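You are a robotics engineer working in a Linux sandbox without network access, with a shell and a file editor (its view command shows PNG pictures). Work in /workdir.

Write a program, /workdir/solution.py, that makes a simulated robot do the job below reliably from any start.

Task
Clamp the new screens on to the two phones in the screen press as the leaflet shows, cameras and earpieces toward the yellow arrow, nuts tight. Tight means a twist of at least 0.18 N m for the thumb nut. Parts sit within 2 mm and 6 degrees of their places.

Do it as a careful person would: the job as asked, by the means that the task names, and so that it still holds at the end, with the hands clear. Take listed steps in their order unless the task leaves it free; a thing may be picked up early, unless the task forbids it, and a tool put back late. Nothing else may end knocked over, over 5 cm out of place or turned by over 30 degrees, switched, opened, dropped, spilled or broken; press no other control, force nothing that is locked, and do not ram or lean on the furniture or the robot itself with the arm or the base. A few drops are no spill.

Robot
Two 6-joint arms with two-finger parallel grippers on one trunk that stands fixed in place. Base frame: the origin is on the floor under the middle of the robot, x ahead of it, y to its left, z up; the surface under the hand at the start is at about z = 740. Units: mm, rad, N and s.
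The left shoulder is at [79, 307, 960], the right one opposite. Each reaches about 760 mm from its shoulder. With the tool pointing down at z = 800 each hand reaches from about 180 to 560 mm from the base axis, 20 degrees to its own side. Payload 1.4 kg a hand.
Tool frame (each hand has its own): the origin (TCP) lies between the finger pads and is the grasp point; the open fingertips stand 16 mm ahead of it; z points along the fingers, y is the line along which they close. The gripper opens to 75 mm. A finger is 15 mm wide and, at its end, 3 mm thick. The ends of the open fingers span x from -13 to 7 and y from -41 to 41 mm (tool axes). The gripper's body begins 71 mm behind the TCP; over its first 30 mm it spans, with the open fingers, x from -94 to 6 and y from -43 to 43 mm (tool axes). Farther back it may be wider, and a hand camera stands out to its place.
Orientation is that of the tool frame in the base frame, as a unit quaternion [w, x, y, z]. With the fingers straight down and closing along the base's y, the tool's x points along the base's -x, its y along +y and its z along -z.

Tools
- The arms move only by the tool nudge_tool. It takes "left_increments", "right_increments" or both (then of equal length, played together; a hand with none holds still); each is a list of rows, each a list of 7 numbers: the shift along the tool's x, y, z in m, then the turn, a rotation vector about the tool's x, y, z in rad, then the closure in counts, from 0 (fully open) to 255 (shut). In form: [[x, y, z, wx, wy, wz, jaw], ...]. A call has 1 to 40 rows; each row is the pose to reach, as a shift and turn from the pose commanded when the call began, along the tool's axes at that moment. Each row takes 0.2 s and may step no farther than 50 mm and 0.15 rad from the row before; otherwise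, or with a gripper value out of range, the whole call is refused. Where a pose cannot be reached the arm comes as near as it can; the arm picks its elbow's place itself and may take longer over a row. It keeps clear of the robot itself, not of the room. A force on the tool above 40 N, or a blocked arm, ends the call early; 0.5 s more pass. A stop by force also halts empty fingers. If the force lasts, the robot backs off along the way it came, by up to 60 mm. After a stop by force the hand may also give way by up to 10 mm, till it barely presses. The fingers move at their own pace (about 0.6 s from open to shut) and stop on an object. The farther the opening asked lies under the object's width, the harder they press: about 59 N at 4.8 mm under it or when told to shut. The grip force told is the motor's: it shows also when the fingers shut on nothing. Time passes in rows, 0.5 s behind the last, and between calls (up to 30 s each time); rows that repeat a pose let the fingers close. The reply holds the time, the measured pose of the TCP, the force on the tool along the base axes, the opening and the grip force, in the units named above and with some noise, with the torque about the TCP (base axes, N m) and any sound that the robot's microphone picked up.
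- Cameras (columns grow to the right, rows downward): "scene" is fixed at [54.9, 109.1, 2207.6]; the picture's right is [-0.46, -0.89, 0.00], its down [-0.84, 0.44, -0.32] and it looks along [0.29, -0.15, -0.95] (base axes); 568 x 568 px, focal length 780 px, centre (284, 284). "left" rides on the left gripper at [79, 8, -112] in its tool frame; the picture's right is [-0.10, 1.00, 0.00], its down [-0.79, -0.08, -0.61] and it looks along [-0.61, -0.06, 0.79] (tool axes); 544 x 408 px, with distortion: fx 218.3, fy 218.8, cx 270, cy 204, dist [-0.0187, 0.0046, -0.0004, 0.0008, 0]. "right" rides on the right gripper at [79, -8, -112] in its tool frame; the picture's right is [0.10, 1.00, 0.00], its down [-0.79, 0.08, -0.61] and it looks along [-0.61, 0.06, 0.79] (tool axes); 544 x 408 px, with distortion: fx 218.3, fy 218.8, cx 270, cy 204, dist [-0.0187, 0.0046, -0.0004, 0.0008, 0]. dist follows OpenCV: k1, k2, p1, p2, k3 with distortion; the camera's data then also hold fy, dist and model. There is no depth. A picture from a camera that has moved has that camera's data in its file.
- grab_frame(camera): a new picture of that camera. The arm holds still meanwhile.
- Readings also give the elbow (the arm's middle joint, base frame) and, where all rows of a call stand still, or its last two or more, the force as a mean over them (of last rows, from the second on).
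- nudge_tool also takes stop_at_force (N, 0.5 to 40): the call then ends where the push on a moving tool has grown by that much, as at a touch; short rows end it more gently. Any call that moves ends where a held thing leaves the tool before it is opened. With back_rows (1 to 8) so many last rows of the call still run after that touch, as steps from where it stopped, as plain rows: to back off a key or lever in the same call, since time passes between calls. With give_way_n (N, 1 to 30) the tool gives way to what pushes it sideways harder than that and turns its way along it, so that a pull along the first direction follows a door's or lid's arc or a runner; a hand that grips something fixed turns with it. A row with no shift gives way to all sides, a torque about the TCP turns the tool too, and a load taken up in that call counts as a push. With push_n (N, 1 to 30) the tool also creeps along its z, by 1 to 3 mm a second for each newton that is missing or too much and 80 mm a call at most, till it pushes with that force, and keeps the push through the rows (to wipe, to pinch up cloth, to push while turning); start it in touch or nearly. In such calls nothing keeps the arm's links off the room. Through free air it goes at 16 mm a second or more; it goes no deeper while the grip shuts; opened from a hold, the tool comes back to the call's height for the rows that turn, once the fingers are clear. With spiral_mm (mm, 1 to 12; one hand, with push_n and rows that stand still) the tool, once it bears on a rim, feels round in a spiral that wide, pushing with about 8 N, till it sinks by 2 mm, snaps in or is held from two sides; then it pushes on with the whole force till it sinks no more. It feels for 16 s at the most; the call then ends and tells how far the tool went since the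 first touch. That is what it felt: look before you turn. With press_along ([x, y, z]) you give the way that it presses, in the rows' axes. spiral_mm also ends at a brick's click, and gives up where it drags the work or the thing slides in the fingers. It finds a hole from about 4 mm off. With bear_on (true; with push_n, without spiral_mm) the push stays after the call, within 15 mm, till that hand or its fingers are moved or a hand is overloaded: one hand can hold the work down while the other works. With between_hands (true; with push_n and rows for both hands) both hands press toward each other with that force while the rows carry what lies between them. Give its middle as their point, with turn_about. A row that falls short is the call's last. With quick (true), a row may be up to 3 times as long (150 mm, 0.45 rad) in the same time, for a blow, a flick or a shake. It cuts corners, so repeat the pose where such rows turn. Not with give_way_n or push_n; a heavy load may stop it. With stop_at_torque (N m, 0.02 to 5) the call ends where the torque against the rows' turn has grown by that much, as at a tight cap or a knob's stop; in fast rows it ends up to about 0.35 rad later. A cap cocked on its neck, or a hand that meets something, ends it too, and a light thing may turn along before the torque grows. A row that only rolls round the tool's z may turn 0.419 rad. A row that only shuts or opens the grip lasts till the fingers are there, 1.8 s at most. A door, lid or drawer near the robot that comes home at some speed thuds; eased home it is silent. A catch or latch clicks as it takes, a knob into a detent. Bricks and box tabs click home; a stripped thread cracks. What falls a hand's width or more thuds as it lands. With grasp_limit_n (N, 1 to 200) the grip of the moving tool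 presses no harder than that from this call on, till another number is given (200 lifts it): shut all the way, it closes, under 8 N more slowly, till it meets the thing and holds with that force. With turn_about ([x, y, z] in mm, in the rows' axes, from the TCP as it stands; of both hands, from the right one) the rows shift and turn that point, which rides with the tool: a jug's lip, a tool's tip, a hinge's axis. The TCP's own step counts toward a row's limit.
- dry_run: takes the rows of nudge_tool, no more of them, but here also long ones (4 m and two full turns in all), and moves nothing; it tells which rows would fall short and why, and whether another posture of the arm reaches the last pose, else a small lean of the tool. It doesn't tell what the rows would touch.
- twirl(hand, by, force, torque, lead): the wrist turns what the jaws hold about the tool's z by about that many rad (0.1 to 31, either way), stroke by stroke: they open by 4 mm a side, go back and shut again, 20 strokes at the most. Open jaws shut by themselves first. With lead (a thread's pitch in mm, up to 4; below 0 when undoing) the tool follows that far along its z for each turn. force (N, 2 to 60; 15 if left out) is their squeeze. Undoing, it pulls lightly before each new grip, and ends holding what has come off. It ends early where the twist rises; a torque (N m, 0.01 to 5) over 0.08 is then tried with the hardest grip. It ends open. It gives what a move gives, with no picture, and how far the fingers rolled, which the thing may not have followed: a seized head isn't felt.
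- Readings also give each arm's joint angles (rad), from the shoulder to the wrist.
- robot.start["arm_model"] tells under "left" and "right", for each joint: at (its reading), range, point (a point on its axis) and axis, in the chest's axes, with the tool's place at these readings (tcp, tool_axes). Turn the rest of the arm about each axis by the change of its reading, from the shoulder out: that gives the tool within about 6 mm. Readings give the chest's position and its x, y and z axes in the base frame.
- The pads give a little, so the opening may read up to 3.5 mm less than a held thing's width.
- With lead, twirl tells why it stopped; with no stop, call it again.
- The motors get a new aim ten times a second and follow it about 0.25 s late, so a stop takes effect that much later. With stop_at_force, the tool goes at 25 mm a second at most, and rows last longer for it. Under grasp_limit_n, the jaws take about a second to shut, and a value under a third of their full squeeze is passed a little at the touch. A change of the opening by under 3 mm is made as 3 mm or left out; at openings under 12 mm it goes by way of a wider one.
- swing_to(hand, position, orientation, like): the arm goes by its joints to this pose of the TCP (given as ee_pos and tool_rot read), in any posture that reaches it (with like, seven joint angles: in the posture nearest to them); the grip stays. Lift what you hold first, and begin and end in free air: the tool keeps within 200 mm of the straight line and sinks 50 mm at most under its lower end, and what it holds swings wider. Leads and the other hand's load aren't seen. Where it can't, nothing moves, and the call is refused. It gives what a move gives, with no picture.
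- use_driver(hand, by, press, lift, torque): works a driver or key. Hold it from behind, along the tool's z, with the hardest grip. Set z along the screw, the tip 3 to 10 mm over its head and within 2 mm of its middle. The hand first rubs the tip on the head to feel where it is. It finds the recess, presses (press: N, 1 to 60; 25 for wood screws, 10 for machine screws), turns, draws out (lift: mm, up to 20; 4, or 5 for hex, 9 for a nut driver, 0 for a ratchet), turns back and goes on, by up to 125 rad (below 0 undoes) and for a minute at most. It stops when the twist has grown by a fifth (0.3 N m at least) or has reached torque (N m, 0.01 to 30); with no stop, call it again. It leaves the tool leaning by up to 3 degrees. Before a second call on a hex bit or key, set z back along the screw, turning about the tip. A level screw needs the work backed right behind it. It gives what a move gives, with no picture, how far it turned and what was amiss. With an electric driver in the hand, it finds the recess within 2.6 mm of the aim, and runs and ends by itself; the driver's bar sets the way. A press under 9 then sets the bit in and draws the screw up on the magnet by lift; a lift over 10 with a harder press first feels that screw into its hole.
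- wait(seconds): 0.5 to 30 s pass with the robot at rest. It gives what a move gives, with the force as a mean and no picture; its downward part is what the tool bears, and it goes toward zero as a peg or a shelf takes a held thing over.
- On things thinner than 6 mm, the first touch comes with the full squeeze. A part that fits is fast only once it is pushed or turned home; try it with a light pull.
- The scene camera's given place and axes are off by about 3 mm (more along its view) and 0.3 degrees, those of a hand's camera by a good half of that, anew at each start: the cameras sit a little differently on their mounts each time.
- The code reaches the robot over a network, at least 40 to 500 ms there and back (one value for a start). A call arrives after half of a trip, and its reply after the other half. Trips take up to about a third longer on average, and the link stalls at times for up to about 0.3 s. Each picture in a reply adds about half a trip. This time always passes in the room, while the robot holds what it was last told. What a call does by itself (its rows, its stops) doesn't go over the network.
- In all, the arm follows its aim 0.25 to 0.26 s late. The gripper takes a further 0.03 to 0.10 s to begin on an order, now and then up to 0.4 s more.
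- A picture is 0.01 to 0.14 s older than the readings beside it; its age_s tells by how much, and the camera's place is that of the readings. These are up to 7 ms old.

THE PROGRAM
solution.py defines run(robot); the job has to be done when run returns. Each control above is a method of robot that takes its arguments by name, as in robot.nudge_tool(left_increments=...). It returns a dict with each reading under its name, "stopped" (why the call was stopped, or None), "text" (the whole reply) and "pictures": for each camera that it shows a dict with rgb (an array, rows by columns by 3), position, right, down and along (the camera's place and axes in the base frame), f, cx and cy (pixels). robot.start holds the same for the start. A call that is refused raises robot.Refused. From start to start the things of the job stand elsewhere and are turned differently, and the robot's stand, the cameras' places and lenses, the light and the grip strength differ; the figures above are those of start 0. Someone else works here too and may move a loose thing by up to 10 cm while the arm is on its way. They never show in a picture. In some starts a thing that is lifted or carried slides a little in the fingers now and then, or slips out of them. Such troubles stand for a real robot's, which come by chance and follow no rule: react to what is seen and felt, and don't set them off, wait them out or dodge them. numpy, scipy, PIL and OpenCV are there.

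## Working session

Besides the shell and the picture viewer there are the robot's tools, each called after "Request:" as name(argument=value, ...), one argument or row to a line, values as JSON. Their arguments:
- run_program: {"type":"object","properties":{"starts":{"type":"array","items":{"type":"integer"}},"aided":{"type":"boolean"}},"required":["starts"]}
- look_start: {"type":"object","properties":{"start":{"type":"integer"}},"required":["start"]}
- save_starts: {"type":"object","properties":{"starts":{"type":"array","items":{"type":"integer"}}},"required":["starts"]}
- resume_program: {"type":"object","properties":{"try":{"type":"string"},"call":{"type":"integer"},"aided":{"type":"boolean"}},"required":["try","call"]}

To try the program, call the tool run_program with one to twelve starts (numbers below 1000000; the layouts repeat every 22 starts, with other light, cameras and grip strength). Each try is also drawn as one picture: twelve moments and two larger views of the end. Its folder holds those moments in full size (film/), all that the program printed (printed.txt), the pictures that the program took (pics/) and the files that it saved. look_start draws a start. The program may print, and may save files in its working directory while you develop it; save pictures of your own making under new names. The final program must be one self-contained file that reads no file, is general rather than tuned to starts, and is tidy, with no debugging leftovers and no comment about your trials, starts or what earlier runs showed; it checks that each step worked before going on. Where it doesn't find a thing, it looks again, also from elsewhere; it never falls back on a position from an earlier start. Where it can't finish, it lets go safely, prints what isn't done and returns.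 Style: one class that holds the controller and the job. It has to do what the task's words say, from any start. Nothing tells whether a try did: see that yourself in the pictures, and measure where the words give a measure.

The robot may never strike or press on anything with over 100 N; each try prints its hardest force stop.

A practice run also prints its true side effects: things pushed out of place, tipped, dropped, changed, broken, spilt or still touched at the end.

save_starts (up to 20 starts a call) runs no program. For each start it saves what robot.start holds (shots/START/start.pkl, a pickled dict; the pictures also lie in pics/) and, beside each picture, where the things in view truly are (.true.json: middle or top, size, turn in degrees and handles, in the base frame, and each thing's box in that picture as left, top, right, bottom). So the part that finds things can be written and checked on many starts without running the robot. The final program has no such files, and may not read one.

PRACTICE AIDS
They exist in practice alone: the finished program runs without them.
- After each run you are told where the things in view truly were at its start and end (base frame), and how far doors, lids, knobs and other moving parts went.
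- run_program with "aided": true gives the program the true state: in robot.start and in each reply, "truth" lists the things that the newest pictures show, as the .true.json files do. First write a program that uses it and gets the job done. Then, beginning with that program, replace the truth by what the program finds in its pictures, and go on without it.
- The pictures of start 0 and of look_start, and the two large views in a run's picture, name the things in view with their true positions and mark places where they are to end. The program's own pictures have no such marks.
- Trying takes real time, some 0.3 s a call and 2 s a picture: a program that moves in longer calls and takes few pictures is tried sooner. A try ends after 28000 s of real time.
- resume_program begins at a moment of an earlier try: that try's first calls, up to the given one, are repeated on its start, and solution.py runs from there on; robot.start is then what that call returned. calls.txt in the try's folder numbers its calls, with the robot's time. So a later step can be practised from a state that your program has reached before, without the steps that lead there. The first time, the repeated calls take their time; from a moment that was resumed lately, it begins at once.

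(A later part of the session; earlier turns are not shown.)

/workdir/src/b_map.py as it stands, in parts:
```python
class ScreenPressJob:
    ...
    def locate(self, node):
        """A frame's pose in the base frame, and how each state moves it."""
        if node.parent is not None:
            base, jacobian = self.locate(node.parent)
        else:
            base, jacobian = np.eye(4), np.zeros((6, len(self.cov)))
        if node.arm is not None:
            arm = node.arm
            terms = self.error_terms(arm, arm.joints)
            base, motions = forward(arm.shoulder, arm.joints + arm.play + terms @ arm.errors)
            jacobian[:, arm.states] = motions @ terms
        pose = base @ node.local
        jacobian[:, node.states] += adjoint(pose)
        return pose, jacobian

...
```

```bash
cd /workdir && cat src/c_see.py
```

```text
    # Seeing.

    def take_view(self, arm):
        picture = self.robot.grab_frame(camera=arm.name)["pictures"][arm.name]
        camera = self.camera_pose(picture)
        if len(arm.mounts) < 30:
            arm.mounts.append(inv(self.read_pose(arm)) @ camera)
        self.note_joints(arm, inverse(arm.shoulder, camera @ inv(np.mean(arm.mounts, 0))))
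        rgb = np.asarray(picture["rgb"], np.float32)
        if arm.gains is None:
            red, blue = rgb[..., 0] / (rgb[..., 1] + 1), rgb[..., 2] / (rgb[..., 1] + 1)
            wood = rgb[(red > 1.17) & (red < 1.75) & (blue > 0.4) & (blue < 0.8) & (rgb[..., 1] > 45)]
            arm.gains = WOOD / np.median(wood, 0) if len(wood) > 2000 else None
        if arm.gains is not None:
            rgb = rgb * arm.gains.astype(np.float32)
        smooth = cv2.GaussianBlur(rgb, (0, 0), 0.6)
        logs = np.log(smooth + 6)
        tints = np.dstack([logs[..., 0] - logs[..., 1], logs[..., 2] - logs[..., 1], np.log(smooth.mean(2) + 2) / 4])
        return SimpleNamespace(arm=arm, picture=picture, light=(rgb / 255) ** 2.2, tints=tints,
                               free=self.free_pixels(arm, picture), fits={})

    def free_pixels(self, arm, picture):
        """Marks the pixels that the gripper does not cover."""
        tool = inv(arm.camera.local)
        free = np.zeros(picture["rgb"].shape[:2], np.uint8)
        free[1:-1, 1:-1] = 1
        for side in (1, -1):
            finger = (FINGER + (0, self.opening(arm) / 2, 0)) * (1, side, 1)
            fill(free, hull(project(picture, apply(tool, finger))), 0)
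        a, b = project(picture, apply(tool, RACK))
        a, b = 3 * a - 2 * b, 3 * b - 2 * a
        fill(free, np.array([a, b, b + (0, 999), a + (0, 999)]), 0)
        return cv2.erode(free, np.ones((7, 7), np.uint8))

    def draw_labels(self, view):
        """Paints the known pieces from the lowest up; gives their numbers as a picture, and the pieces."""
        camera = inv(self.pose(view.arm.camera))
        poses = [(thing, self.pose(thing)) for thing in self.things if thing.found]
        order = sorted(((thing, piece, pose) for thing, pose in poses for piece in thing.pieces),
                       key=lambda entry: entry[2][2, 3] + entry[1].top)
        labels = np.zeros(view.free.shape, np.uint8)
        for number, (_, piece, pose) in enumerate(order, 1):
            top = np.r_[piece.points, np.c_[piece.outline, np.full(len(piece.outline), piece.top)]]
            points = apply(camera @ pose, np.r_[top, top - (0, 0, piece.top - piece.bottom)])
            points = points[points[:, 2] > 15]
            if len(points) > 2:
                fill(labels, hull(project(view.picture, points)), number)
        return labels, order

    @staticmethod
    def trace(view, pose, points, along):
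        """Pixels of edge points, and the outward direction at each."""
        pixels = project(view.picture, apply(pose, points))
        tangent = project(view.picture, apply(pose, points + 0.05 * along)) - pixels
        return pixels, tangent[:, ::-1] * (-1, 1) / (norm(tangent, axis=1, keepdims=True) + 1e-12)

    def visible_edges(self, view, thing, drawing):
        """The edge points of a thing that should show, and their share of its outline."""
        labels, order = drawing
        pose = self.relate(thing, view.arm.camera)[0]
        colours = np.array([""] + [piece.colour or "" for _, piece, _ in order])
        foreign = np.array([False] + [owner is not thing for owner, _, _ in order])
        bevelled, rows, shown = thing.kind in ("press", "screen"), [], []
        for number, (owner, piece, _) in enumerate(order, 1):
            if owner is not thing or piece.colour is None:
                continue
            under = piece.points - (0, 0, piece.top - piece.bottom)
            pixels, out = self.trace(view, pose, piece.points, piece.along)
            lower = project(view.picture, apply(pose, under))
            wall = ((lower - pixels) * out).sum(1)
            for points, at, is_top in ((piece.points, pixels, True), (under, lower, False)):
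                inner, outer = (sample(labels, at + step * out, cv2.INTER_NEAREST) for step in (-1.5, 2))
                free = (sample(view.free, at, cv2.INTER_NEAREST) > 0) & (apply(pose, points)[:, 2] > 25)
                blends = (colours[outer] == piece.colour) & (outer != number) & (not piece.hole)
                crease = (wall > 2.2) & is_top
                seen = free & (inner <= number) & (outer <= number) & (crease | ~blends)
                if is_top:
                    shown += list(free & ~(foreign[inner] & (inner > number)))
                    noise = np.where(crease, 2.5 if bevelled else 1.2, 1 + 2 * np.maximum(wall - 0.2, 0))
                else:
                    seen &= (wall > 2.2) & (piece.bottom == 0 and thing is view.arm.held and not bevelled)
                    noise = np.full(len(wall), 1.5)
                noise, beyond = noise * piece.noise, np.where(crease, 1, 0 if piece.hole else -1)
                trust = np.where(crease | (not is_top), 0.3, 1) / noise
                bounds = np.tile(limits(piece.colour), (len(wall), 1, 1))
                rows.append([values[seen] for values in (points, piece.along, noise, trust, beyond, bounds)])
        names = ("points", "along", "noise", "trust", "beyond", "bounds")
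        return SimpleNamespace(**{n: np.concatenate(v) for n, v in zip(names, zip(*rows))}), np.mean(shown)

    @staticmethod
    def edge_score(edges, light_in, light_out, like_in, like_out):
        """How well pairs of pixels on either side of a line suit each edge point."""
        beyond = edges.beyond[:, None]
        outside = np.where(beyond > 0, 0.3 + 0.7 * like_out, np.where(beyond < 0, 1 - 0.55 * like_out, 0.8))
        return contrast(light_in, light_out) * (0.1 + 0.9 * like_in) * outside

    def best_shift(self, view, edges, pose, reach):
        """Slides the whole outline over the picture; gives the edge points where it suits best."""
        pixels, out = self.trace(view, pose, edges.points, edges.along)
        steps = np.arange(-(reach // 2), reach // 2 + 1) * 2.0
        shifts = np.stack(np.meshgrid(steps, steps), -1).reshape(-1, 2)
        few = slice(None, None, 1 + len(pixels) // 90)
        some = select(edges, few)
        sides = [(pixels + step * out)[few, None] + shifts for step in (-1.7, 1.7)]
        score = self.edge_score(some, *[sample(view.light, at) for at in sides],
                                *[belongs(sample(view.tints, at), some.bounds[:, None]) for at in sides])
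        score = np.where(sample(view.free, sides[0], cv2.INTER_NEAREST) > 0, score, 0.2)
        best = shifts[np.argmax(score.mean(0) * (1 - 0.1 * (norm(shifts, axis=1) / reach) ** 2))]
        return pixels + best, out, np.ones(len(pixels), bool)

    def match_edges(self, view, edges, pose, reach):
        """Seeks each edge point's edge along its normal, to a fraction of a pixel."""
        pixels, out = self.trace(view, pose, edges.points, edges.along)
        steps = np.arange(-reach - 2, reach + 2.1, 0.5)
        line = pixels[:, None] + steps[:, None] * out[:, None]
        light = sample(view.light, line, cv2.INTER_CUBIC)
        like = belongs(sample(view.tints, line), edges.bounds[:, None])
        slope = norm(light[:, 4:] + light[:, 3:-1] - light[:, 1:-3] - light[:, :-4], axis=2)
        before, here, after = slope[:, 1:-3], slope[:, 2:-2], slope[:, 3:-1]
        score = self.edge_score(edges, light[:, 1:-7], light[:, 7:-1], like[:, 1:-7], like[:, 7:-1])
        score *= (here >= before) & (here >= after) & (here >= slope[:, :-4]) & (here >= slope[:, 4:])
        at = np.arange(len(pixels)), np.argmax(score * np.exp(-0.7 * (steps[4:-4] / reach) ** 2), 1)
        bend = np.minimum(before[at] - 2 * here[at] + after[at], -1e-9)
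        offset = steps[4:-4][at[1]] + np.clip(0.25 * (before[at] - after[at]) / bend, -0.3, 0.3)
        found = pixels + offset[:, None] * out
        return found, out, (score[at] > 0.15) & (sample(view.free, found, cv2.INTER_NEAREST) > 0)

    def fit(self, view, edges, start, prior):
        """Fits a pose to the edges. A seventh unknown lets all edges seem a little swollen."""
        def misses(pose, found, out):
            points = apply(pose, edges.points)
            ray = points[:, :2] / points[:, 2:]
            push = np.c_[out, -(out * ray).sum(1)] * view.picture["f"] / points[:, 2:] @ pose[:3, :3]
            return (((found - project(view.picture, points)) * out).sum(1),
                    np.c_[push, np.cross(edges.points, push), np.ones(len(push))])

        slopes = misses(start, *self.trace(view, start, edges.points, edges.along))[1][:, :6]
        doubt = np.sqrt(np.median(((slopes @ prior) * slopes).sum(1)))
        stiffness = np.diag(np.full(7, 1 / 0.15**2))
        stiffness[:6, :6] = inv(prior)
        state = np.zeros(7)
        for reach in (None, 7, 4, 2.5, 1.5, 1.5) if doubt > 1.3 else (3, 2, 1.5, 1.5):
            pose = start @ unpack(state[:6])
            found, out, good = (self.match_edges(view, edges, pose, reach) if reach
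                                else self.best_shift(view, edges, pose, np.clip(2.5 * doubt, 6, 30)))
            scale = (reach or 12) / 4 * edges.noise
            for _ in range(3):
                miss, slopes = misses(start @ unpack(state[:6]), found, out)
                miss -= state[6]
                weights = good / (scale**2 + miss**2) / (1 + len(miss) / 100)
                information = slopes.T @ (slopes * weights[:, None])
                pull = slopes.T @ (weights * miss) + information @ state
                state = solve(information + stiffness, pull)
        good &= np.abs(miss) < edges.noise * np.clip(start[2, 3] / 300, 0.75, 1)
        swell = information[:6, 6] / (information[6, 6] + stiffness[6, 6])
        return SimpleNamespace(information=information[:6, :6] - np.outer(swell, information[6, :6]),
                               pull=pull[:6] - swell * pull[6], step=state[:6],
                               quality=np.average(good, weights=edges.trust))

    def measure(self, view, thing, drawing, slack):
        """Fits a thing where the map has it, and with more slack if that suits the picture better."""
        edges, share = self.visible_edges(view, thing, drawing)
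        if len(edges.points) < 15 or share < 0.15:
            return None
        start, jacobian = self.relate(thing, view.arm.camera)
        tight = jacobian @ self.cov @ jacobian.T
        loose = tight + np.diag(np.square(slack))
        fit = self.fit(view, edges, start, tight + np.diag(np.square(slack / 6)))
        if fit.quality < 0.9 and slack.any():
            other = self.fit(view, edges, start, loose)
            fit = other if other.quality > fit.quality + 0.08 else fit
        gains = [fit.pull @ cov @ solve(np.eye(6) + fit.information @ cov, fit.pull) for cov in (loose, tight)]
        fit.share, fit.moved, fit.strain = share, gains[0] - gains[1] > 20, fit.step @ solve(loose, fit.step)
        return fit

    def track(self, view, first=()):
        """Refits the known things that are in view, the given ones and the nearest ones first."""
        drawing = self.draw_labels(view)
        eye = self.pose(view.arm.tool)[:3, 3]
        others = sorted((thing for thing in self.things if thing.found and thing not in first),
                        key=lambda thing: norm(self.pose(thing)[:3, 3] - eye) - thing.size[:2].sum())
        for thing in [*first, *others]:
            if len(view.fits) >= len(first) + 5:
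                break
            slack = spread(3, 0.6, 2, 2, 5, 1.5) if thing is view.arm.held else spread(4, 4, 0.3, 0.2, 0.2, 3)
            fit = self.measure(view, thing, drawing, slack)
            if fit is None or fit.quality < 0.55 or fit.strain > 45 or (fit.moved and fit.share < 0.4):
                continue
            self.loosen(thing, slack if fit.moved else slack / 40)
            self.fuse(thing, view.arm.camera, fit.information, fit.pull)
            view.fits[thing.number] = fit
            if norm(fit.step[:3]) > 1:
                drawing = self.draw_labels(view)

    def fit_fingers(self, view):
        """Measures where the camera sits on the hand from the outline of the open fingers."""
        arm, points, along = view.arm, [], []
        for side, (a, b, count) in itertools.product((1, -1), FINGER_LINES):
            a, b = (FINGER[[a, b]] + (0, self.opening(arm) / 2, 0)) * (1, side, 1)
            points += [a + (b - a) * share for share in np.linspace(0.1, 0.9, count)]
            along += [side * (a - b) / norm(a - b)] * count
        ones = np.ones(len(points))
        edges = SimpleNamespace(points=np.array(points), along=np.array(along), noise=1.5 * ones, trust=ones,
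                                beyond=-ones, bounds=np.tile(limits("black"), (len(points), 1, 1)))
        whole = SimpleNamespace(**{**vars(view), "free": np.ones_like(view.free)})
        start, jacobian = self.relate(arm.tool, arm.camera)
        fit = self.fit(whole, edges, start, jacobian @ self.cov @ jacobian.T + np.diag([1, 1, 1, 0, 0, 0]))
        if fit.quality > 0.6:
            self.fuse(arm.tool, arm.camera, fit.information, fit.pull)
            view.free = self.free_pixels(arm, view.picture)
        return fit

    def candidates(self, view, thing, rest):
        """Poses on the table at which the thing's colours, seen from above, suit the picture."""
        cell, half = 3.0, int(norm(thing.size[:2]) / 6) + 5
        ground = np.stack(np.meshgrid(np.arange(100, 820, cell), np.arange(-720, 600, cell), rest + thing.size[2]), -1)
        ground = ground[:, :, 0]
        points = apply(self.relate(self.table, view.arm.camera)[0], ground)
        pixels = project(view.picture, points)
        seen = (sample(view.free, pixels, cv2.INTER_NEAREST) > 0) & (points[..., 2] > 25)
        seen &= norm(points, axis=2) < 560
        if not seen.any():
            return []
        window = np.ix_(seen.any(1), seen.any(0))
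        ground, seen, tints = ground[window], seen[window], sample(view.tints, pixels[window])
        colours = sorted({piece.colour for piece in thing.pieces} - {None, "slate"})
        maps = [np.where(seen, belongs(tints, limits(colour)), 0.3).astype(np.float32) for colour in colours]
        yaws = np.arange(0, {"nut": 1, "press": 360, "phone": 360}.get(thing.kind, 180), 6) * DEG
        scores = np.zeros((len(yaws), *seen.shape), np.float32)
        for score, yaw in zip(scores, yaws):
            plan = np.zeros((2 * half + 1,) * 2, np.uint8)
            for piece in thing.pieces:
                if piece.colour in colours:
                    fill(plan, piece.outline @ spin(yaw)[:2, :2].T / cell + half, colours.index(piece.colour) + 1)
            areas = [(plan == number + 1).astype(np.float32) for number in range(len(colours))]
            weights = np.sqrt([area.sum() for area in areas])
            for area, like, weight in zip(areas, maps, weights / weights.sum()):
                ring = cv2.dilate(area, np.ones((5, 5))) - area
                score += weight * cv2.filter2D(like, -1, area / max(area.sum(), 1) - ring / max(ring.sum(), 1))
        best, poses = scores.max(0), []
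        while len(poses) < 6 and best.max() > 0.35:
            at = np.unravel_index(best.argmax(), best.shape)
            poses.append(frame((*ground[at][:2], rest), (0, 0, yaws[scores[:, at[0], at[1]].argmax()])))
            best[norm(ground - ground[at], axis=2) < 0.8 * thing.size[1]] = 0
        return poses + [pose @ spin(np.pi) for pose in poses if thing.name == "white screen"]

    def taken(self, pose):
        """Whether a pose on the table lies within a thing that is already known."""
        point = (self.pose(self.table) @ pose)[:3, 3]
        return any(thing.found and thing.parent is self.table
                   and (np.abs(apply(inv(self.pose(thing)), point)[:2]) < thing.size[:2] / 2 + 3).all()
                   for thing in self.things)

    def search(self, view, thing, rests):
        """Seeks a thing anywhere in a view, and puts it on the map if its outline fits."""
        def suppose(pose):
            thing.parent, thing.local, thing.found = self.table, pose, True
            self.loosen(thing, spread(6, 6, 0.3, 0.2, 0.2, 4), keep=0)

        trials = []
        for pose in [pose for rest in rests for pose in self.candidates(view, thing, rest) if not self.taken(pose)]:
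            suppose(pose)
            fit = self.measure(view, thing, self.draw_labels(view), np.zeros(6))
            if fit is not None and fit.share > 0.72 and fit.quality > 0.62 and fit.strain < 30:
                trials.append((fit, pose))
            self.debug("candidate", thing, pose, fit)
        thing.found = False
        if trials:
            fit, pose = max(trials, key=lambda trial: trial[0].quality)
            suppose(pose)
            self.loosen(thing, spread(150, 150, 0, 0, 0, 40))
            self.fuse(thing, view.arm.camera, fit.information, fit.pull)
            view.fits[thing.number] = fit
        return thing.found

    def debug(self, *a):
        pass
```

```bash
cd /workdir && cat src/d_move.py
```

```text
    # Moving. A step that goes wrong raises RuntimeError, and the part is tried again.

    def aim(self, arm, pose):
        """The joint readings at which the tool truly has this pose."""
        joints = true = inverse(arm.shoulder, pose @ inv(arm.tool.local))
        for _ in range(2):
            joints = true - self.error_terms(arm, joints) @ arm.errors
        return joints

    def leeway(self, arm, pose):
        """How far the joints stay from their limits at this pose; below zero it is out of reach."""
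        true = inverse(arm.shoulder, pose)
        if true[2] - STRAIGHT < 0.3:
            return -1.0
        joints = true - self.error_terms(arm, true) @ arm.errors
        return min(true[2] - STRAIGHT - 0.3, (joints - self.JOINT_LOW).min(), (self.JOINT_HIGH - joints).min())

    def within_reach(self, arm, pose):
        """The pose with the fingers tipped outward just as far as the arm needs."""
        swing = inverse(arm.shoulder, pose)[0]
        outward = frame(turn=np.array([np.sin(swing), -np.cos(swing), 0]) * DEG)
        tipped = pose
        for _ in range(30):
            if self.leeway(arm, tipped) >= 0:
                return tipped
            tipped = frame(pose[:3, 3]) @ outward @ frame(-pose[:3, 3]) @ tipped
        return pose

    def anchor(self, arm):
        """Makes the commanded pose known, since all other moves are relative to it."""
        pose = forward(arm.shoulder, np.clip(arm.joints + arm.sag, self.JOINT_LOW, self.JOINT_HIGH))[0]
        x, y, z, w = Rotation.from_matrix(pose[:3, :3]).as_quat()
        self.reply = self.robot.swing_to(hand=arm.name, position=pose[:3, 3].tolist(), orientation=[w, x, y, z])
        arm.command, arm.anchored = pose, True
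        self.note_joints(arm, inverse(arm.shoulder, self.read_pose(arm)))

    def send(self, arm, poses, **options):
        """Commands the tool through these poses, one a row."""
        for first in range(0, len(poses), 40):
            batch = poses[first:first + 40]
            steps = [pack(inv(arm.command) @ pose) / (1000, 1000, 1000, 1, 1, 1) for pose in batch]
            rows = [[*step.tolist(), arm.jaw] for step in steps]
            self.reply = self.robot.nudge_tool(**{f"{arm.name}_increments": rows}, **options)
            self.note_joints(arm, inverse(arm.shoulder, self.read_pose(arm)))
            arm.command = batch[-1]
            if self.reply["stopped"] or "out of reach" in self.reply["text"]:
                arm.command, arm.anchored = forward(arm.shoulder, arm.joints + arm.sag)[0], False
                raise RuntimeError(self.reply["stopped"] or f"the {arm.name} arm fell short")

    def lever(self, arm, joints):
        """How each joint moves the tool's origin and turns the tool, along the base axes."""
        pose, motions = forward(arm.shoulder, joints)
        return adjoint(frame(-pose[:3, 3])) @ motions

    def drive(self, arm, path, pushes=(0, 0, 0), **options):
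        """Runs through joint readings, leading each joint by its friction and by what it takes
        for the tool to exert the pushes (one force, or one a row)."""
        commands = [inverse(arm.shoulder, arm.command)]
        way = np.clip((commands[0] - arm.joints - arm.sag) / self.FRICTION, -1, 1)
        goals = np.array(path) + arm.sag + np.array(pushes) @ self.lever(arm, path[-1])[:3] / self.STIFFNESS
        for goal, step in zip(goals, np.diff([arm.joints, *path], axis=0)):
            way = np.clip(way + step / 0.002, -1, 1)
            commands.append(goal + way * self.FRICTION)
        poses = []
        for before, after in zip(commands, commands[1:]):
            step = pack(inv(forward(arm.shoulder, before)[0]) @ forward(arm.shoulder, after)[0])
            count = int(max(norm(step[:3]) / 47, norm(step[3:]) / 0.14)) + 1
            poses += [forward(arm.shoulder, joints)[0] for joints in np.linspace(before, after, count + 1)[1:]]
        self.send(arm, poses + poses[-1:], **options)
        if arm.held is not None and not self.grips(arm, arm.held):
            raise RuntimeError(f"the {arm.held.name} slipped out")

    def glide(self, arm, pose, pitch=10.0, pushes=(0, 0, 0)):
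        """Takes the tool along a straight line, by about pitch mm a row."""
        start = self.pose(arm.tool)
        step = pack(inv(start) @ pose)
        shares = eased(max(norm(step[:3]) / pitch, norm(step[3:]) / 0.06) + 1)
        self.drive(arm, [self.aim(arm, blend(start, pose, share)) for share in shares], pushes)

    def land(self, arm, pose):
        """Comes down on a pose slowly, and always from the same side, so that friction and play act alike."""
        height = self.pose(arm.tool)[2, 3] - pose[2, 3]
        heights = [*np.arange(height - 6, 14, -8), 11, *np.linspace(11, 0, 9)]
        path = [self.aim(arm, raised(pose, height)) + self.SIDESTEP * np.clip(height / 7 - 0.55, 0, 1) for height in heights]
        self.drive(arm, path)
        arm.sag = np.clip(arm.sag + 0.35 * np.clip(path[-1] - arm.joints, -0.015, 0.015), -0.02, 0.02)

    @staticmethod
    def finger_points(opening):
        finger = FINGER_POINTS + (0, opening / 2, 0)
        return np.r_[finger, finger * (1, -1, 1)]

    def headroom(self, arm, pose):
        """How far the hand may sink from this pose on a way across. A load is carried low, so that it can't fall far."""
        points = apply(pose, np.vstack([self.finger_points(self.opening(arm)), BODY_POINTS]))
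        if arm.held is None:
            return apply(inv(self.pose(self.table)), points)[:, 2].min() - self.CRUISE
        half = arm.held.size * (0.5, 0.5, 0)
        points = np.r_[points, apply(pose @ arm.held.local, lattice(-half, half, 12))]
        room = apply(inv(self.pose(self.table)), points)[:, 2].min() - RISER
        for other in self.things:
            local = apply(inv(self.pose(other)), points)
            for piece in other.pieces if other.found and other is not arm.held else ():
                near = box_distance(local[:, :2], piece.outline.min(0), piece.outline.max(0)) < 12
                room = min(room, np.min(local[near, 2] - piece.top, initial=room))
        return room - 12

    def lifted(self, arm, pose):
        """A pose over this one at which the hand and its load clear everything on the table."""
        for _ in range(2):
            pose = self.within_reach(arm, raised(pose, max(-self.headroom(arm, pose), 0)))
        return pose

    def climb(self, arm, pose):
        """Poses that lead straight up from this one to that height."""
        height = self.lifted(arm, pose)[2, 3] - pose[2, 3]
        return [self.within_reach(arm, raised(pose, height * share)) for share in [0, *eased(height / 11 + 0.5)]]

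    def follow(self, arm, poses):
        self.drive(arm, np.clip([self.aim(arm, pose) for pose in poses], self.JOINT_LOW - 0.03, self.JOINT_HIGH + 0.03))

    def rise(self, arm):
        self.follow(arm, self.climb(arm, self.pose(arm.tool)))

    def travel(self, arm, pose):
        """Goes up, across and down to a pose."""
        if not arm.anchored:
            self.rise(arm)
            self.anchor(arm)
        up, down = self.climb(arm, self.pose(arm.tool)), self.climb(arm, pose)[::-1]
        first, last = inverse(arm.shoulder, up[-1]), inverse(arm.shoulder, down[0])
        shares = eased(np.abs(last - first).max() / (0.07 if arm.held is None else 0.035) + 1)
        across = [up[-1]] + [self.lifted(arm, forward(arm.shoulder, first + share * (last - first))[0]) for share in shares]
        places = np.array([pose[:3, 3] for pose in across])
        ramp = (places[:, 2] - np.maximum(norm(places[:, None, :2] - places[:, :2], axis=2) - 8, 0)).max(1)
        across = [self.within_reach(arm, raised(pose, height - pose[2, 3])) for pose, height in zip(across, ramp)]
        self.follow(arm, up[1:] + across + down)

    def park(self, arm):
        if not arm.parked:
            self.travel(arm, hand_pose((250, 420 * arm.side, 960), 0.5 * arm.side))
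            arm.parked = True

    def use(self, arm):
        """Gets the other arm out of this one's way."""
        for other in self.arms:
            if other is not arm:
                self.park(other)
        arm.parked = False

    def set_jaws(self, arm, opening, **options):
        arm.jaw = int(round(255 * (1 - min(opening, 75) / 75)))
        self.send(arm, [arm.command] * 2, **options)

    def grips(self, arm, thing):
        return -5 < self.opening(arm) - thing.size[1] < 2

    def look(self, arm, *things):
        view = self.take_view(arm)
        self.track(view, things)
        return view

    def servo(self, arm, node, goal, tolerance, observe, rounds=18):
        """Lands and looks, again and again, till a frame on the hand is at goal()."""
        for number in range(rounds):
            self.land(arm, goal() @ self.relate(arm.tool, node)[0])
            observe()
            error = pack(inv(goal()) @ self.pose(node))
            self.trace_servo(node, error, tolerance)
            if np.abs(error / tolerance).max() < 1 + max(number - 5, 0) / 12:
                return
        raise RuntimeError(f"the {arm.name} hand did not settle")

    def trace_servo(self, *a):
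        pass
```

```bash
cd /workdir && cat src/e_job.py; cat exp/dev.py exp/x1.py exp/ed.py
```

```text
    # Finding the parts.

    def seek(self, view, things, fallen=False):
        for thing in things:
            if not thing.found and (view.fits or thing is self.press):
                self.search(view, thing, {thing.rest, 0.0} if fallen else {thing.rest})
        return all(thing.found for thing in things)

    def survey(self, things, near=None):
        """Looks over the table, from more and more places, till these things are on the map."""
        right, left = self.arms
        stations = [(arm, hand_pose((x, y, z), 0, lean * DEG))
                    for arm, y, z in ((right, -260, 1000), (left, 130, 1000), (right, -430, 970), (right, -100, 970),
                                      (left, 300, 970), (left, 40, 950))
                    for x, lean in ((390, 5), (260, 0), (510, 22))]
        if near is not None:
            stations.sort(key=lambda station: norm(apply(station[1], (0, 0, 250))[:2] - near[:2]))
        for arm, pose in stations:
            if all(thing.found for thing in things) and (near is not None or all(a.surveyed for a in self.arms)):
                break
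            if self.leeway(arm, pose) < 0:
                continue
            self.use(arm)
            self.travel(arm, pose)
            view = self.take_view(arm)
            if arm.jaw == 0:
                self.fit_fingers(view)
            self.track(view)
            self.seek(view, things, fallen=near is not None)
            arm.surveyed = True
        return all(thing.found for thing in things)

    def check_earpiece(self, view, screen):
        """Turns a screen's frame round if its earpiece slot shows at the other end."""
        pose = self.relate(screen, view.arm.camera)[0]
        marks = []
        for end in (1, -1):
            strip = lattice((49.5, -9, 2.7), (55.5, 9, 2.7), 0.5) * (end, 1, 1)
            pixels = project(view.picture, apply(pose, strip))
            if not sample(view.free, pixels, cv2.INTER_NEAREST).all():
                return False
            shade = np.log(sample(view.light, pixels).reshape(13, -1).mean(1) + 0.003)
            shade *= 1 if screen.name == "black screen" else -1
            marks.append(shade[4:9].max() - max(shade[:3].min(), shade[-3:].min()))
        self.debug("earpiece", marks)
        if marks[1] > marks[0] + 0.25:
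            change = np.eye(len(self.cov))
            change[screen.states, screen.states] = adjoint(spin(np.pi))
            screen.local, self.cov = screen.local @ spin(np.pi), change @ self.cov @ change.T
        return abs(marks[0] - marks[1]) > 0.25

    # Planning a grip.

    def jaw_gap(self, thing):
        return min(thing.size[1] + 14, 75)

    def grip_pose(self, thing, yaw, lean, back=0.0):
        """The tool in a part's frame, with the fingers' lowest corner at the height that suits the part."""
        centre = np.clip(lean / (40 * DEG), -1, 1) * 4
        height = self.TIP_HEIGHT[thing.kind] + (7 - abs(centre)) * np.sin(abs(lean))
        return spin(yaw) @ hand_pose((-back, 0, height), 0, lean) @ frame((-centre, 0, -16))

    def clearance(self, tool, thing):
        """The room that the open hand has at this pose, apart from the thing that it handles."""
        fingers, body = apply(raised(tool, 6), self.finger_points(self.jaw_gap(thing))), apply(tool, BODY_POINTS)
        points, margins = np.r_[fingers, body], np.r_[np.zeros(len(fingers)), np.full(len(body), 6)]
        room = min(box_distance(points, *PLATFORM).min() - 8, body[:, 2].min() - self.pose(self.table)[2, 3] - 6)
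        for other in self.things:
            if other.found and other is not thing:
                local = apply(inv(self.pose(other)), points)
                near = (np.abs(local[:, :2]) < other.size[:2] / 2 + 27).all(1) & (local[:, 2] < POST_TOP + 12)
                for piece in other.pieces if near.any() else ():
                    low, high = (*piece.outline.min(0), piece.bottom), (*piece.outline.max(0), piece.top)
                    room = min(room, (box_distance(local[near], low, high) - margins[near]).min())
        return room

    def overhang(self, tool, pose, thing):
        """How far the hand stands out behind a far part, where the leaflet may be leaning."""
        edge = max(apply(pose, thing.pieces[0].points)[:, 0].max() + 12, self.pose(self.press)[0, 3] + 140)
        body = apply(tool, BODY_POINTS)
        return (body[:, 0] - edge - 0.5 * (body[:, 2] - self.pose(self.table)[2, 3])).max()

    def stance_cost(self, arm, thing, pose, grip, lift):
        """What speaks against gripping the part like this at this pose, and lifting it; infinite if it can't be."""
        tool = pose @ grip
        leeway = min(self.leeway(arm, tool), self.leeway(arm, raised(tool, lift)))
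        if leeway < 0.02 or self.overhang(tool, pose, thing) > 0:
            return np.inf
        room = self.clearance(tool, thing)
        stretch = max(0.85 + STRAIGHT - inverse(arm.shoulder, tool)[2], 0)
        return np.inf if room < 1 else 80 * max(0.12 - leeway, 0) + 3 * max(5 - room, 0) + 35 * stretch

    def plan(self, thing, start, goal, lift=20.0):
        """The best arm and grip that take a part from start to goal in one go, or None."""
        is_round, keyed = thing.kind == "nut", thing.kind in ("phone", "screen")
        yaws = np.arange(0, 360, 15 if is_round else 180) * DEG
        options = itertools.product(range(-25, self.MOST_LEAN[thing.kind] + 1, 5), (0,) if is_round else (0, 10, -10, 20, -20))
        best = SimpleNamespace(cost=np.inf)
        for base, lean, back in sorted((abs(lean - 4) + abs(back), lean * DEG, back) for lean, back in options):
            grips = [self.grip_pose(thing, yaw, lean, back) for yaw in yaws]
            for arm in self.arms if base < best.cost else ():
                costs = np.array([self.stance_cost(arm, thing, start, grip, 15) for grip in grips])[:, None]
                if np.isfinite(costs).any():
                    costs = base + costs + [self.stance_cost(arm, thing, goal, grip, lift) for grip in grips]
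                    costs[~np.eye(len(yaws), dtype=bool) & keyed] = np.inf
                    i, j = np.unravel_index(costs.argmin(), costs.shape)
                    if costs[i, j] < best.cost:
                        best = SimpleNamespace(cost=costs[i, j], arm=arm, grip=grips[i], lean=lean,
                                               turn=spin(yaws[j] - yaws[i]))
        return best if best.cost < np.inf else None

    # Handling a part.

    def sight(self, arm, thing):
        """Looks at a thing that is about to be gripped, and seeks it if it has gone."""
        view = self.look(arm, thing)
        if thing.number not in view.fits:
            thing.found = False
            self.seek(view, [thing], fallen=True)
            raise RuntimeError(f"the {thing.name} is not where it was")
        return view

    def pick(self, thing, plan):
        def goal():
            return self.pose(thing) @ plan.grip

        arm = plan.arm
        self.use(arm)
        arm.jaw = 0
        self.travel(arm, raised(goal(), 45))
        view = self.sight(arm, thing)
        if thing.kind == "screen":
            before = heading(self.pose(thing))
            if not self.check_earpiece(view, thing) or np.cos(heading(self.pose(thing)) - before) < 0:
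                raise RuntimeError("the earpiece is not at the end where it was expected")
        arm.jaw = int(255 * (1 - self.jaw_gap(thing) / 75))
        self.servo(arm, arm.tool, goal, spread(2 if thing.kind == "nut" else 4, 1.5, 0.8, 0.8, 2.5, 2),
                   lambda: self.sight(arm, thing))
        self.set_jaws(arm, 0, grasp_limit_n=self.SQUEEZE[thing.kind])
        if not self.grips(arm, thing):
            raise RuntimeError(f"the fingers missed the {thing.name}")
        self.hold(arm, thing)
        self.sight(arm, thing)

    def hold(self, arm, thing):
        """Hangs a thing on the tool in the map; the fingers have centred it between them."""
        self.attach(thing, arm.tool)
        arm.held = thing
        if thing.kind != "nut":
            across = thing.local[1, :2]
            thing.local = thing.local @ spin(-np.arctan(across[0] / across[1]))
        thing.local[1, 3] = 0
        self.loosen(thing, spread(0.7, 0.7, 0.2, 0.4, 0.3, 0.5))

    def let_go(self, arm, parent):
        thing, arm.held = arm.held, None
        self.attach(thing, parent)
        self.loosen(thing, spread(0.7, 0.7, 1, 0.7, 0.7, 0.7))
        self.set_jaws(arm, self.jaw_gap(thing))

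    def misfit(self, thing, seat):
        """How far a part is shifted and turned from a pose in the press."""
        return pack(inv(seat) @ self.relate(thing, self.press)[0])

    def watch(self, arm):
        """Looks at the press and at the part in the hand."""
        view = self.look(arm, self.press, arm.held)
        if arm.held.number not in view.fits:
            raise RuntimeError(f"the {arm.held.name} has shifted in the fingers")
        return view

    def centre(self, arm, place, tolerance):
        """Brings the held part to a pose in the press."""
        self.servo(arm, arm.held, lambda: self.pose(self.press) @ place, tolerance, lambda: self.watch(arm))

    def carrying(self, arm, place):
        """The tool's pose at which the held part has a pose in the press."""
        return self.pose(self.press) @ place @ inv(arm.held.local)

    def engage(self, arm, mouth, tolerance):
        """Lines the held part up over a pose in the press, and lowers it a little way past that."""
        thing = arm.held
        for _ in range(8):
            self.centre(arm, raised(mouth, 4), tolerance)
            self.glide(arm, self.carrying(arm, raised(mouth, -4)), 1.3)
            self.watch(arm)
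            self.debug("sunk", thing, mouth)
            miss = self.misfit(thing, mouth)
            if miss[2] + abs(miss[4]) * thing.size[0] / 2 < -0.8 and np.abs(miss[:2]).max() < 2.2:
                return
        raise RuntimeError(f"the {thing.name} does not go in")

    def lower(self, arm, seat):
        """Slides the held part down the posts, and works it to and fro where it catches."""
        thing, stuck = arm.held, False
        for number in range(14):
            before = self.misfit(thing, seat)[2]
            depth = min(before + stuck, 5 if stuck else 13 if before > 34 else 40)
            heights = np.linspace(before + 1.5 * stuck, before - depth, 19 if stuck else 13)
            path = [self.aim(arm, self.carrying(arm, raised(seat, height))) for height in heights]
            sway = np.sin(np.arange(len(path)) * np.pi / 3) * (4.5 if stuck else 1.2 * (depth < 14))
            way = apply(spin((1 + number // 2 * 0.5) * np.pi / 2), self.pose(self.press)[:3, 0])
            self.drive(arm, path, np.outer(sway, way) - (0, 0, 1))
            self.watch(arm)
            self.debug("lowered", thing, seat)
            after = self.misfit(thing, seat)[2]
            if after < 1.5:
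                return
            stuck = before - after < max(depth - 3, 1.5)
        raise RuntimeError(f"the {thing.name} is stuck")

    def slide_on(self, arm, seat):
        """Puts the held mould or bar over its posts."""
        mouth = raised(seat, POST_TOP - seat[2, 3])
        self.travel(arm, self.carrying(arm, raised(mouth, 14)))
        self.watch(arm)
        self.engage(arm, mouth, spread(0.8, 0.7, 3, 1.5, 1, 0.35))
        self.lower(arm, seat)
        self.drive(arm, [arm.joints])

    def lay_in(self, arm, seat):
        """Brings the held part in between the posts, and centres it just over its seat in the mould."""
        thing = arm.held
        mouth = raised(seat, BRACKET_TOP - seat[2, 3])
        gate = frame((0, np.sign(seat[1, 3]) * 85, -8)) @ mouth
        if self.relate(thing, self.press)[0][1, 3] / gate[1, 3] > 0.9:
            self.travel(arm, self.carrying(arm, gate))
        self.travel(arm, self.carrying(arm, raised(mouth, 12)))
        self.watch(arm)
        self.centre(arm, raised(mouth, 4), spread(1.3, 1.3, 3, 2, 1.5, 1))
        self.centre(arm, raised(seat, 3.2 if thing.kind == "screen" else 1.8), spread(0.6, 0.6, 1.8, 1.5, 1.2, 0.6))
        self.debug("lowered", thing, seat)

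    def insert(self, arm, thing, seat):
        (self.slide_on if thing.kind in ("mould", "bar") else self.lay_in)(arm, seat)
        self.let_go(arm, self.press)
        self.glide(arm, self.within_reach(arm, raised(self.pose(arm.tool), 45)))
        self.look(arm, self.press, thing)
        self.debug("seated", thing, seat)


import pickle, time, traceback
np.set_printoptions(precision=1, suppress=True, linewidth=200)
def nice(x): return np.r_[x[:3], x[3:] / DEG]
class Recorder:
    def __init__(s, robot): s._r = robot; s.log = []; s.start = robot.start; s.Refused = robot.Refused
    def __getattr__(s, n):
        def f(**k):
            try: r = getattr(s._r, n)(**k)
            except s.Refused as e:
                s.log.append((n, k, str(e))); raise
            c = {a: b for a, b in r.items() if a not in ('pictures',)}
            c['pictures'] = {a: {**b, 'rgb': cv2.imencode('.png', np.asarray(b['rgb']))[1]} for a, b in r.get('pictures', {}).items()}
            s.log.append((n, k, c)); return r
        return f
class Dev(ScreenPressJob):
    lines = []
    def say(s, *a): s.lines.append(f'[{len(s.robot.log)}] ' + ' '.join(str(x) for x in a))
    def debug(s, what, *a):
        if what == 'candidate': t, p, f = a; s.say('  cand', t.name, p[:3, 3], f and f'{f.share:.2f} {f.quality:.2f} {f.strain:.0f}')
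        elif len(a) == 2 and hasattr(a[0], 'kind'): s.say(what.upper(), a[0].name, nice(pack(inv(a[1]) @ s.relate(a[0], s.press)[0])), 'F', [np.array(s.reply[h + '_wrist_force']) for h in ('right', 'left')])
        else: s.say(what, *a)
    def trace_servo(s, node, e, tol): s.say('   servo', getattr(node, 'name', 'tool'), nice(e), f'{np.abs(e / tol).max():.1f}')
    def track(s, view, first=()):
        super().track(view, first); s.view = view
        s.say('      see', ' '.join(f"{''.join(w[:3] for w in s.nodes[n].name.split())}:{f.quality:.2f}/{f.strain:.0f}{'M' * int(f.moved)}" for n, f in view.fits.items()), '' if view.arm.held is None else nice(pack(inv(view.arm.held.local))))
    def drive(s, arm, path, *a, **k):
        q = arm.joints
        try: super().drive(arm, path, *a, **k)
        finally: s.say('      drive', arm.name[0], len(path), 'want', np.round((path[-1] - q) * 1e3).astype(int), 'miss', np.round((arm.joints - path[-1]) * 1e3).astype(int), 'sag', np.round(arm.sag * 1e3).astype(int))
    def set_jaws(s, arm, o, **k):
        super().set_jaws(arm, o, **k); s.say('   jaws', o, s.opening(arm), s.reply[arm.name + '_grasp_force'])
    def pick(s, t, p):
        if hasattr(s.robot, '_r') and isinstance(s.robot, Recorder): checkpoint(s)
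        s.say('PICK', t.name, p.arm.name, f'lean {p.lean / DEG:.0f} cost {p.cost:.0f}', p.grip[:3, 3], 'at', s.pose(t)[:3, 3]); super().pick(t, p)
def restore(cls, rec):
    import base64, zlib
    job = cls.__new__(cls); vars(job).update(pickle.loads(zlib.decompress(base64.b64decode(STATE[1])))); job.robot = rec; BASE[0] = STATE[0]; return job
STATE = None
def devrun(robot, script):
    rec = Recorder(robot); job = restore(Dev, rec) if STATE else Dev(rec); t0 = time.time()
    try: script(job)
    except Exception: job.say(traceback.format_exc()); print(traceback.format_exc().splitlines()[-1])
    open('dev.txt', 'w').write('\n'.join(job.lines) + '\n')
    pickle.dump((robot.start, rec.log), open('log.pkl', 'wb')); print('calls', len(rec.log), 'real', round(time.time() - t0), 'cpu', round(time.process_time()))
def checkpoint(job):
    d = {k: v for k, v in vars(job).items() if k not in ('robot', 'view')}; d['reply'] = {k: v for k, v in job.reply.items() if k != 'pictures'}
    pickle.dump(d, open(f'ck{len(job.robot.log) + BASE[0]}.pkl', 'wb'))
BASE = [0]
def script(job):
    print(job.survey(job.things))
    z = PLATE_TOP
    job.bars.sort(key=lambda t: job.pose(t)[0, 3]); job.pads.sort(key=lambda t: -job.pose(t)[1, 3])
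    for pair in (job.moulds, job.phones, job.screens, job.pads, job.bars):
        for t, y in list(zip(pair, (BAY_Y, -BAY_Y)))[::-1]:
            seat = frame((0, y, z))
            for k in range(2):
                p = job.plan(t, job.pose(t), job.pose(job.press) @ seat, POST_TOP + 8 - z if t.kind in ("mould", "bar") else 20)
                try: job.pick(t, p); break
                except RuntimeError as e:
                    if 'earpiece' not in str(e): raise
            job.insert(p.arm, t, seat @ p.turn)
        z += t.size[2]
    job.rise(p.arm); checkpoint(job)
def run(robot): devrun(robot, script)
import re
def sub(path,old,new,n=1):
    p='/workdir/src/'+[f for f in __import__('os').listdir('/workdir/src') if f.startswith(path)][0]; s=open(p).read()
    assert s.count(old)>=1,('missing',old[:70]); assert n!=1 or s.count(old)==1,('many',old[:70]); open(p,'w').write(s.replace(old,new))
def method(path,name,new):
    p='/workdir/src/'+[f for f in __import__('os').listdir('/workdir/src') if f.startswith(path)][0]; s=open(p).read()
    m=re.search(r'^    def '+name+r'\(.*?(?=^    def |^    @|^    # |\Z)',s,re.S|re.M); assert m,name
    open(p,'w').write(s[:m.start()]+(new.strip('\n')+'\n\n' if new else '')+s[m.end():])
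```

```bash
cd /workdir && sed -i 's/arm.joints + arm.play + terms/arm.joints + terms/' src/b_map.py && grep -n "play\|band\|self\.line\b\|self\.offset" src/*.py; cat exp/t2.py exp/p1.py exp/replay.py; ls runs
```

```text
src/a_head.py:176:    display = [mark(box(-53.7, 47.7, -25.05, 25.05), 2.7, "black")] if colour == "white" else []
src/a_head.py:177:    return [prism(rounded(59, 28, 6.7), 0, 2.7, colour), *display]
src/d_move.py:81:        """Comes down on a pose slowly, and always from the same side, so that friction and play act alike."""
"""offline survey test: all pictures of a log before the first grip"""
import sys,json,time; sys.path.insert(0,'/workdir/exp')
from replay import *
m=load('/workdir/solution.py'); D=m.DEG
def one(r,verbose=False,draw=()):
    start,L=logof(r); lay=int(r.split('start')[1])%22
    class R:
        log=[]
        def grab_frame(s,camera): return s.cur
    rb=R(); rb.start=start; rb.log=[]; job=m.Dev(rb); job.lines=[]; out=''; ims=[]; t0=time.time()
    for n,k,c in L:
        rb.log.append(0)
        if isinstance(c,str) or n=='dry_run': continue
        if 'grasp_limit_n' in k: break
        if n=='grab_frame':
            arm=[a for a in job.arms if a.name==k['camera']]
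            if not arm: continue
            rb.cur=decode(c); v=job.take_view(arm[0])
            if job.opening(arm[0])>74: job.fit_fingers(v)
            job.track(v); out+=f"{len(v.fits)}{'M'*sum(f.moved for f in v.fits.values())} "; job.seek(v,job.things)
            if len(rb.log) in draw: ims.append(overlay(m,job,v,2)[:570,130:950])
        else:
            job.reply=c
            for a in job.arms:
                if a.name+'_increments' in k or k.get('hand')==a.name: job.note_joints(a,m.inverse(a.shoulder,job.read_pose(a)))
    tr=json.load(open(f'/workdir/shots/{lay}/pics/000_scene.true.json'))['things']; A=[];B=[];N=[]
    for t in job.things:
        us=[u for u in tr if u['name'].split()[-1]==t.kind and t.name.split()[0] in u['name']]
        if t.found:
            p=job.pose(t)[:2,3]; u=min(us,key=lambda u:np.linalg.norm(u['centre'][:2]-p)); A.append(p);B.append(u['centre'][:2]);N.append(t.name)
    A=np.array(A)@[1,1j];B=np.array(B)@[1,1j]; ok=abs(A-B)<60; a,b=A-A[ok].mean(),B-B[ok].mean(); rot=np.angle((b*a.conj())[ok].sum()); res=abs(a*np.exp(1j*rot)-b)
    print(r,out,'| abs',np.round((A-B)[ok].mean()),f'{rot/D:.1f}deg z {job.pose(job.table)[2,3]-tr[0]["foot_top_z"][0]:.0f}','res',np.round(np.median(res),1),[(n,round(x)) for n,x in zip(N,res) if x>3],'missing',[t.name for t in job.things if not t.found],f'{time.time()-t0:.0f}s')
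    if verbose: print('\n'.join(job.lines))
    if ims:
        ims+=[ims[0]*0]*(len(ims)%2); cv2.imwrite('/workdir/v/a.png',np.vstack([np.hstack(ims[i:i+2]) for i in range(0,len(ims),2)])[...,::-1])
if __name__=='__main__':
    draw=[int(a[1:]) for a in sys.argv if a[0]=='@']
    for a in sys.argv[1:]:
        if a[0] not in '-@':
            for f in sorted(glob.glob(f'/workdir/runs/{a}'+('*' if 'start' not in a else ''))): one(f.split('/')[-1],'-v' in sys.argv,draw)
import sys,json,time; sys.path.insert(0,'/workdir/exp')
from replay import *
m=load('/workdir/solution.py'); D=m.DEG
def world(i):
    class R: start=pickle.load(open(f'/workdir/shots/{i}/start.pkl','rb'))
    job=m.ScreenPressJob(R); tr=json.load(open(f'/workdir/shots/{i}/pics/000_scene.true.json'))['things']; z=tr[0]['foot_top_z'][0]; job.table.local[2,3]=z
    for t in job.things:
        u=[u for u in tr if u['name'].split()[-1]==t.kind and t.name.split()[0] in u['name']][0]; tr.remove(u)
        t.local=m.frame((*u['centre'][:2],t.rest),(0,0,(u['yaw']+90)*D)); t.found=True
    return job
if __name__=='__main__':
  for i in range(22):
    job=world(i); z=14; out=[]; t0=time.time()
    for pair in (job.moulds, job.phones, job.screens, job.pads, job.bars, job.nuts[:2], job.nuts[2:]):
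        for t,y in zip(pair,(46,-46)):
            seat=m.frame((0 if t.kind!='nut' else 80 if t in job.nuts[:2] else -80,y,z)); lift=(m.POST_TOP+8-z) if t.kind in('mould','bar','nut') else 20
            p=job.plan(t,job.pose(t),job.pose(job.press)@seat,lift)
            out.append(f"{p.arm.name[0]}{p.lean/D:.0f}/{p.cost:.0f}".ljust(8) if p else 'NONE    '); t.parent=job.press; t.local=seat
        if t.kind!='nut': z+=t.size[2]
    print(f'{i:2}',''.join(out),f'{time.time()-t0:.0f}s')
"""usage: replay.py RUN [call numbers to draw]; replays the log through the program kept in the run folder (or the current one with --cur)."""
import sys,pickle,glob,importlib.util,os
import numpy as np, cv2
def load(path):
    sp=importlib.util.spec_from_file_location('sol',path); m=importlib.util.module_from_spec(sp); sp.loader.exec_module(m); return m
def folder(r): return glob.glob(f'/workdir/runs/{r}*')[0] if not os.path.isdir(f'/workdir/runs/{r}') else f'/workdir/runs/{r}'
def logof(r): return pickle.load(open(folder(r)+'/log.pkl','rb'))
def decode(c): return {**c,'pictures':{a:{**b,'rgb':cv2.imdecode(b['rgb'],1)} for a,b in c['pictures'].items()}}
class End(BaseException): pass
class Play:
    class Refused(Exception): pass
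    def __init__(s,r,stop=10**9): s.start,s.all=logof(r); s.log=[]; s.stop=stop
    def __getattr__(s,n):
        def f(**k):
            if len(s.log)>=min(len(s.all),s.stop): raise End
            m,_,c=s.all[len(s.log)]
            if m!=n: print('diverged at',len(s.log),m,n); raise End
            s.log.append(0)
            if isinstance(c,str): raise s.Refused(c)
            return decode(c)
        return f
def overlay(m,job,view,sc=2):
    im=cv2.resize(np.ascontiguousarray(view.picture['rgb']),None,fx=sc,fy=sc,interpolation=cv2.INTER_CUBIC); dr=job.draw_labels(view)
    for t in job.things:
        if not t.found: continue
        e,_=job.visible_edges(view,t,dr)
        if len(e.points)==0: continue
        M=job.relate(t,view.arm.camera)[0]; uv,_=job.trace(view,M,e.points,e.along); f,o,g=job.match_edges(view,e,M,1.5)
        for a,b,gg in zip(uv,f,g):
            x,y=np.round((a+.5)*sc-.5).astype(int); im[y:y+1+(sc>2),x:x+1+(sc>2)]=(0,255,0) if gg and np.linalg.norm(a-b)<.6 else (255,255,0) if gg else (255,0,255)
    return im
if __name__=='__main__':
    args=[a for a in sys.argv[2:] if not a.startswith('--')]; want=list(map(int,args)); zoom='--zoom' in sys.argv; ims=[]
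    if '--raw' in sys.argv:
        _,L=logof(sys.argv[1])
        for k in want:
            while not L[k-1][0]=='grab_frame': k-=1
            sc=4 if zoom else 2; ims.append(cv2.resize(list(decode(L[k-1][2])['pictures'].values())[0]['rgb'],None,fx=sc,fy=sc,interpolation=cv2.INTER_CUBIC))
    else:
        m=load('/workdir/solution.py'); rb=Play(sys.argv[1],max(want) if want else 10**9)
        class J(m.Dev):
            def track(s,view,*a,**k):
                super().track(view,*a,**k)
                if len(rb.log) in want: ims.append(overlay(m,s,view,4 if zoom else 2))
        job=m.restore(J,rb) if m.STATE else J(rb)
        try: m.script(job)
        except (End,RuntimeError) as e: print('end',repr(e))
        open('/workdir/v/replay.txt','w').write('\n'.join(job.lines)+'\n')
    if ims:
        ims=[im[420:980,720:1440] if zoom else im[:570,130:950] for im in ims]
        if len(ims)>1: ims+=[ims[0]*0]*(len(ims)%2); ims=[np.hstack(ims[i:i+2]) for i in range(0,len(ims),2)]
        cv2.imwrite('/workdir/v/a.png',np.vstack(ims)[...,::-1])
003_start4
004_start0
005_start12
006_start12
006_start4
007_start1
007_start10
007_start17
007_start3
007_start6
007_start7
008_start11
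009_start11
009_start2
010_start17
011_start0
011_start15
011_start17
011_start19
012_start17
013_start0
013_start17
013_start19
014_start19
015_start19
016_start19
017_start19
018_start17
019_start0
019_start17
```

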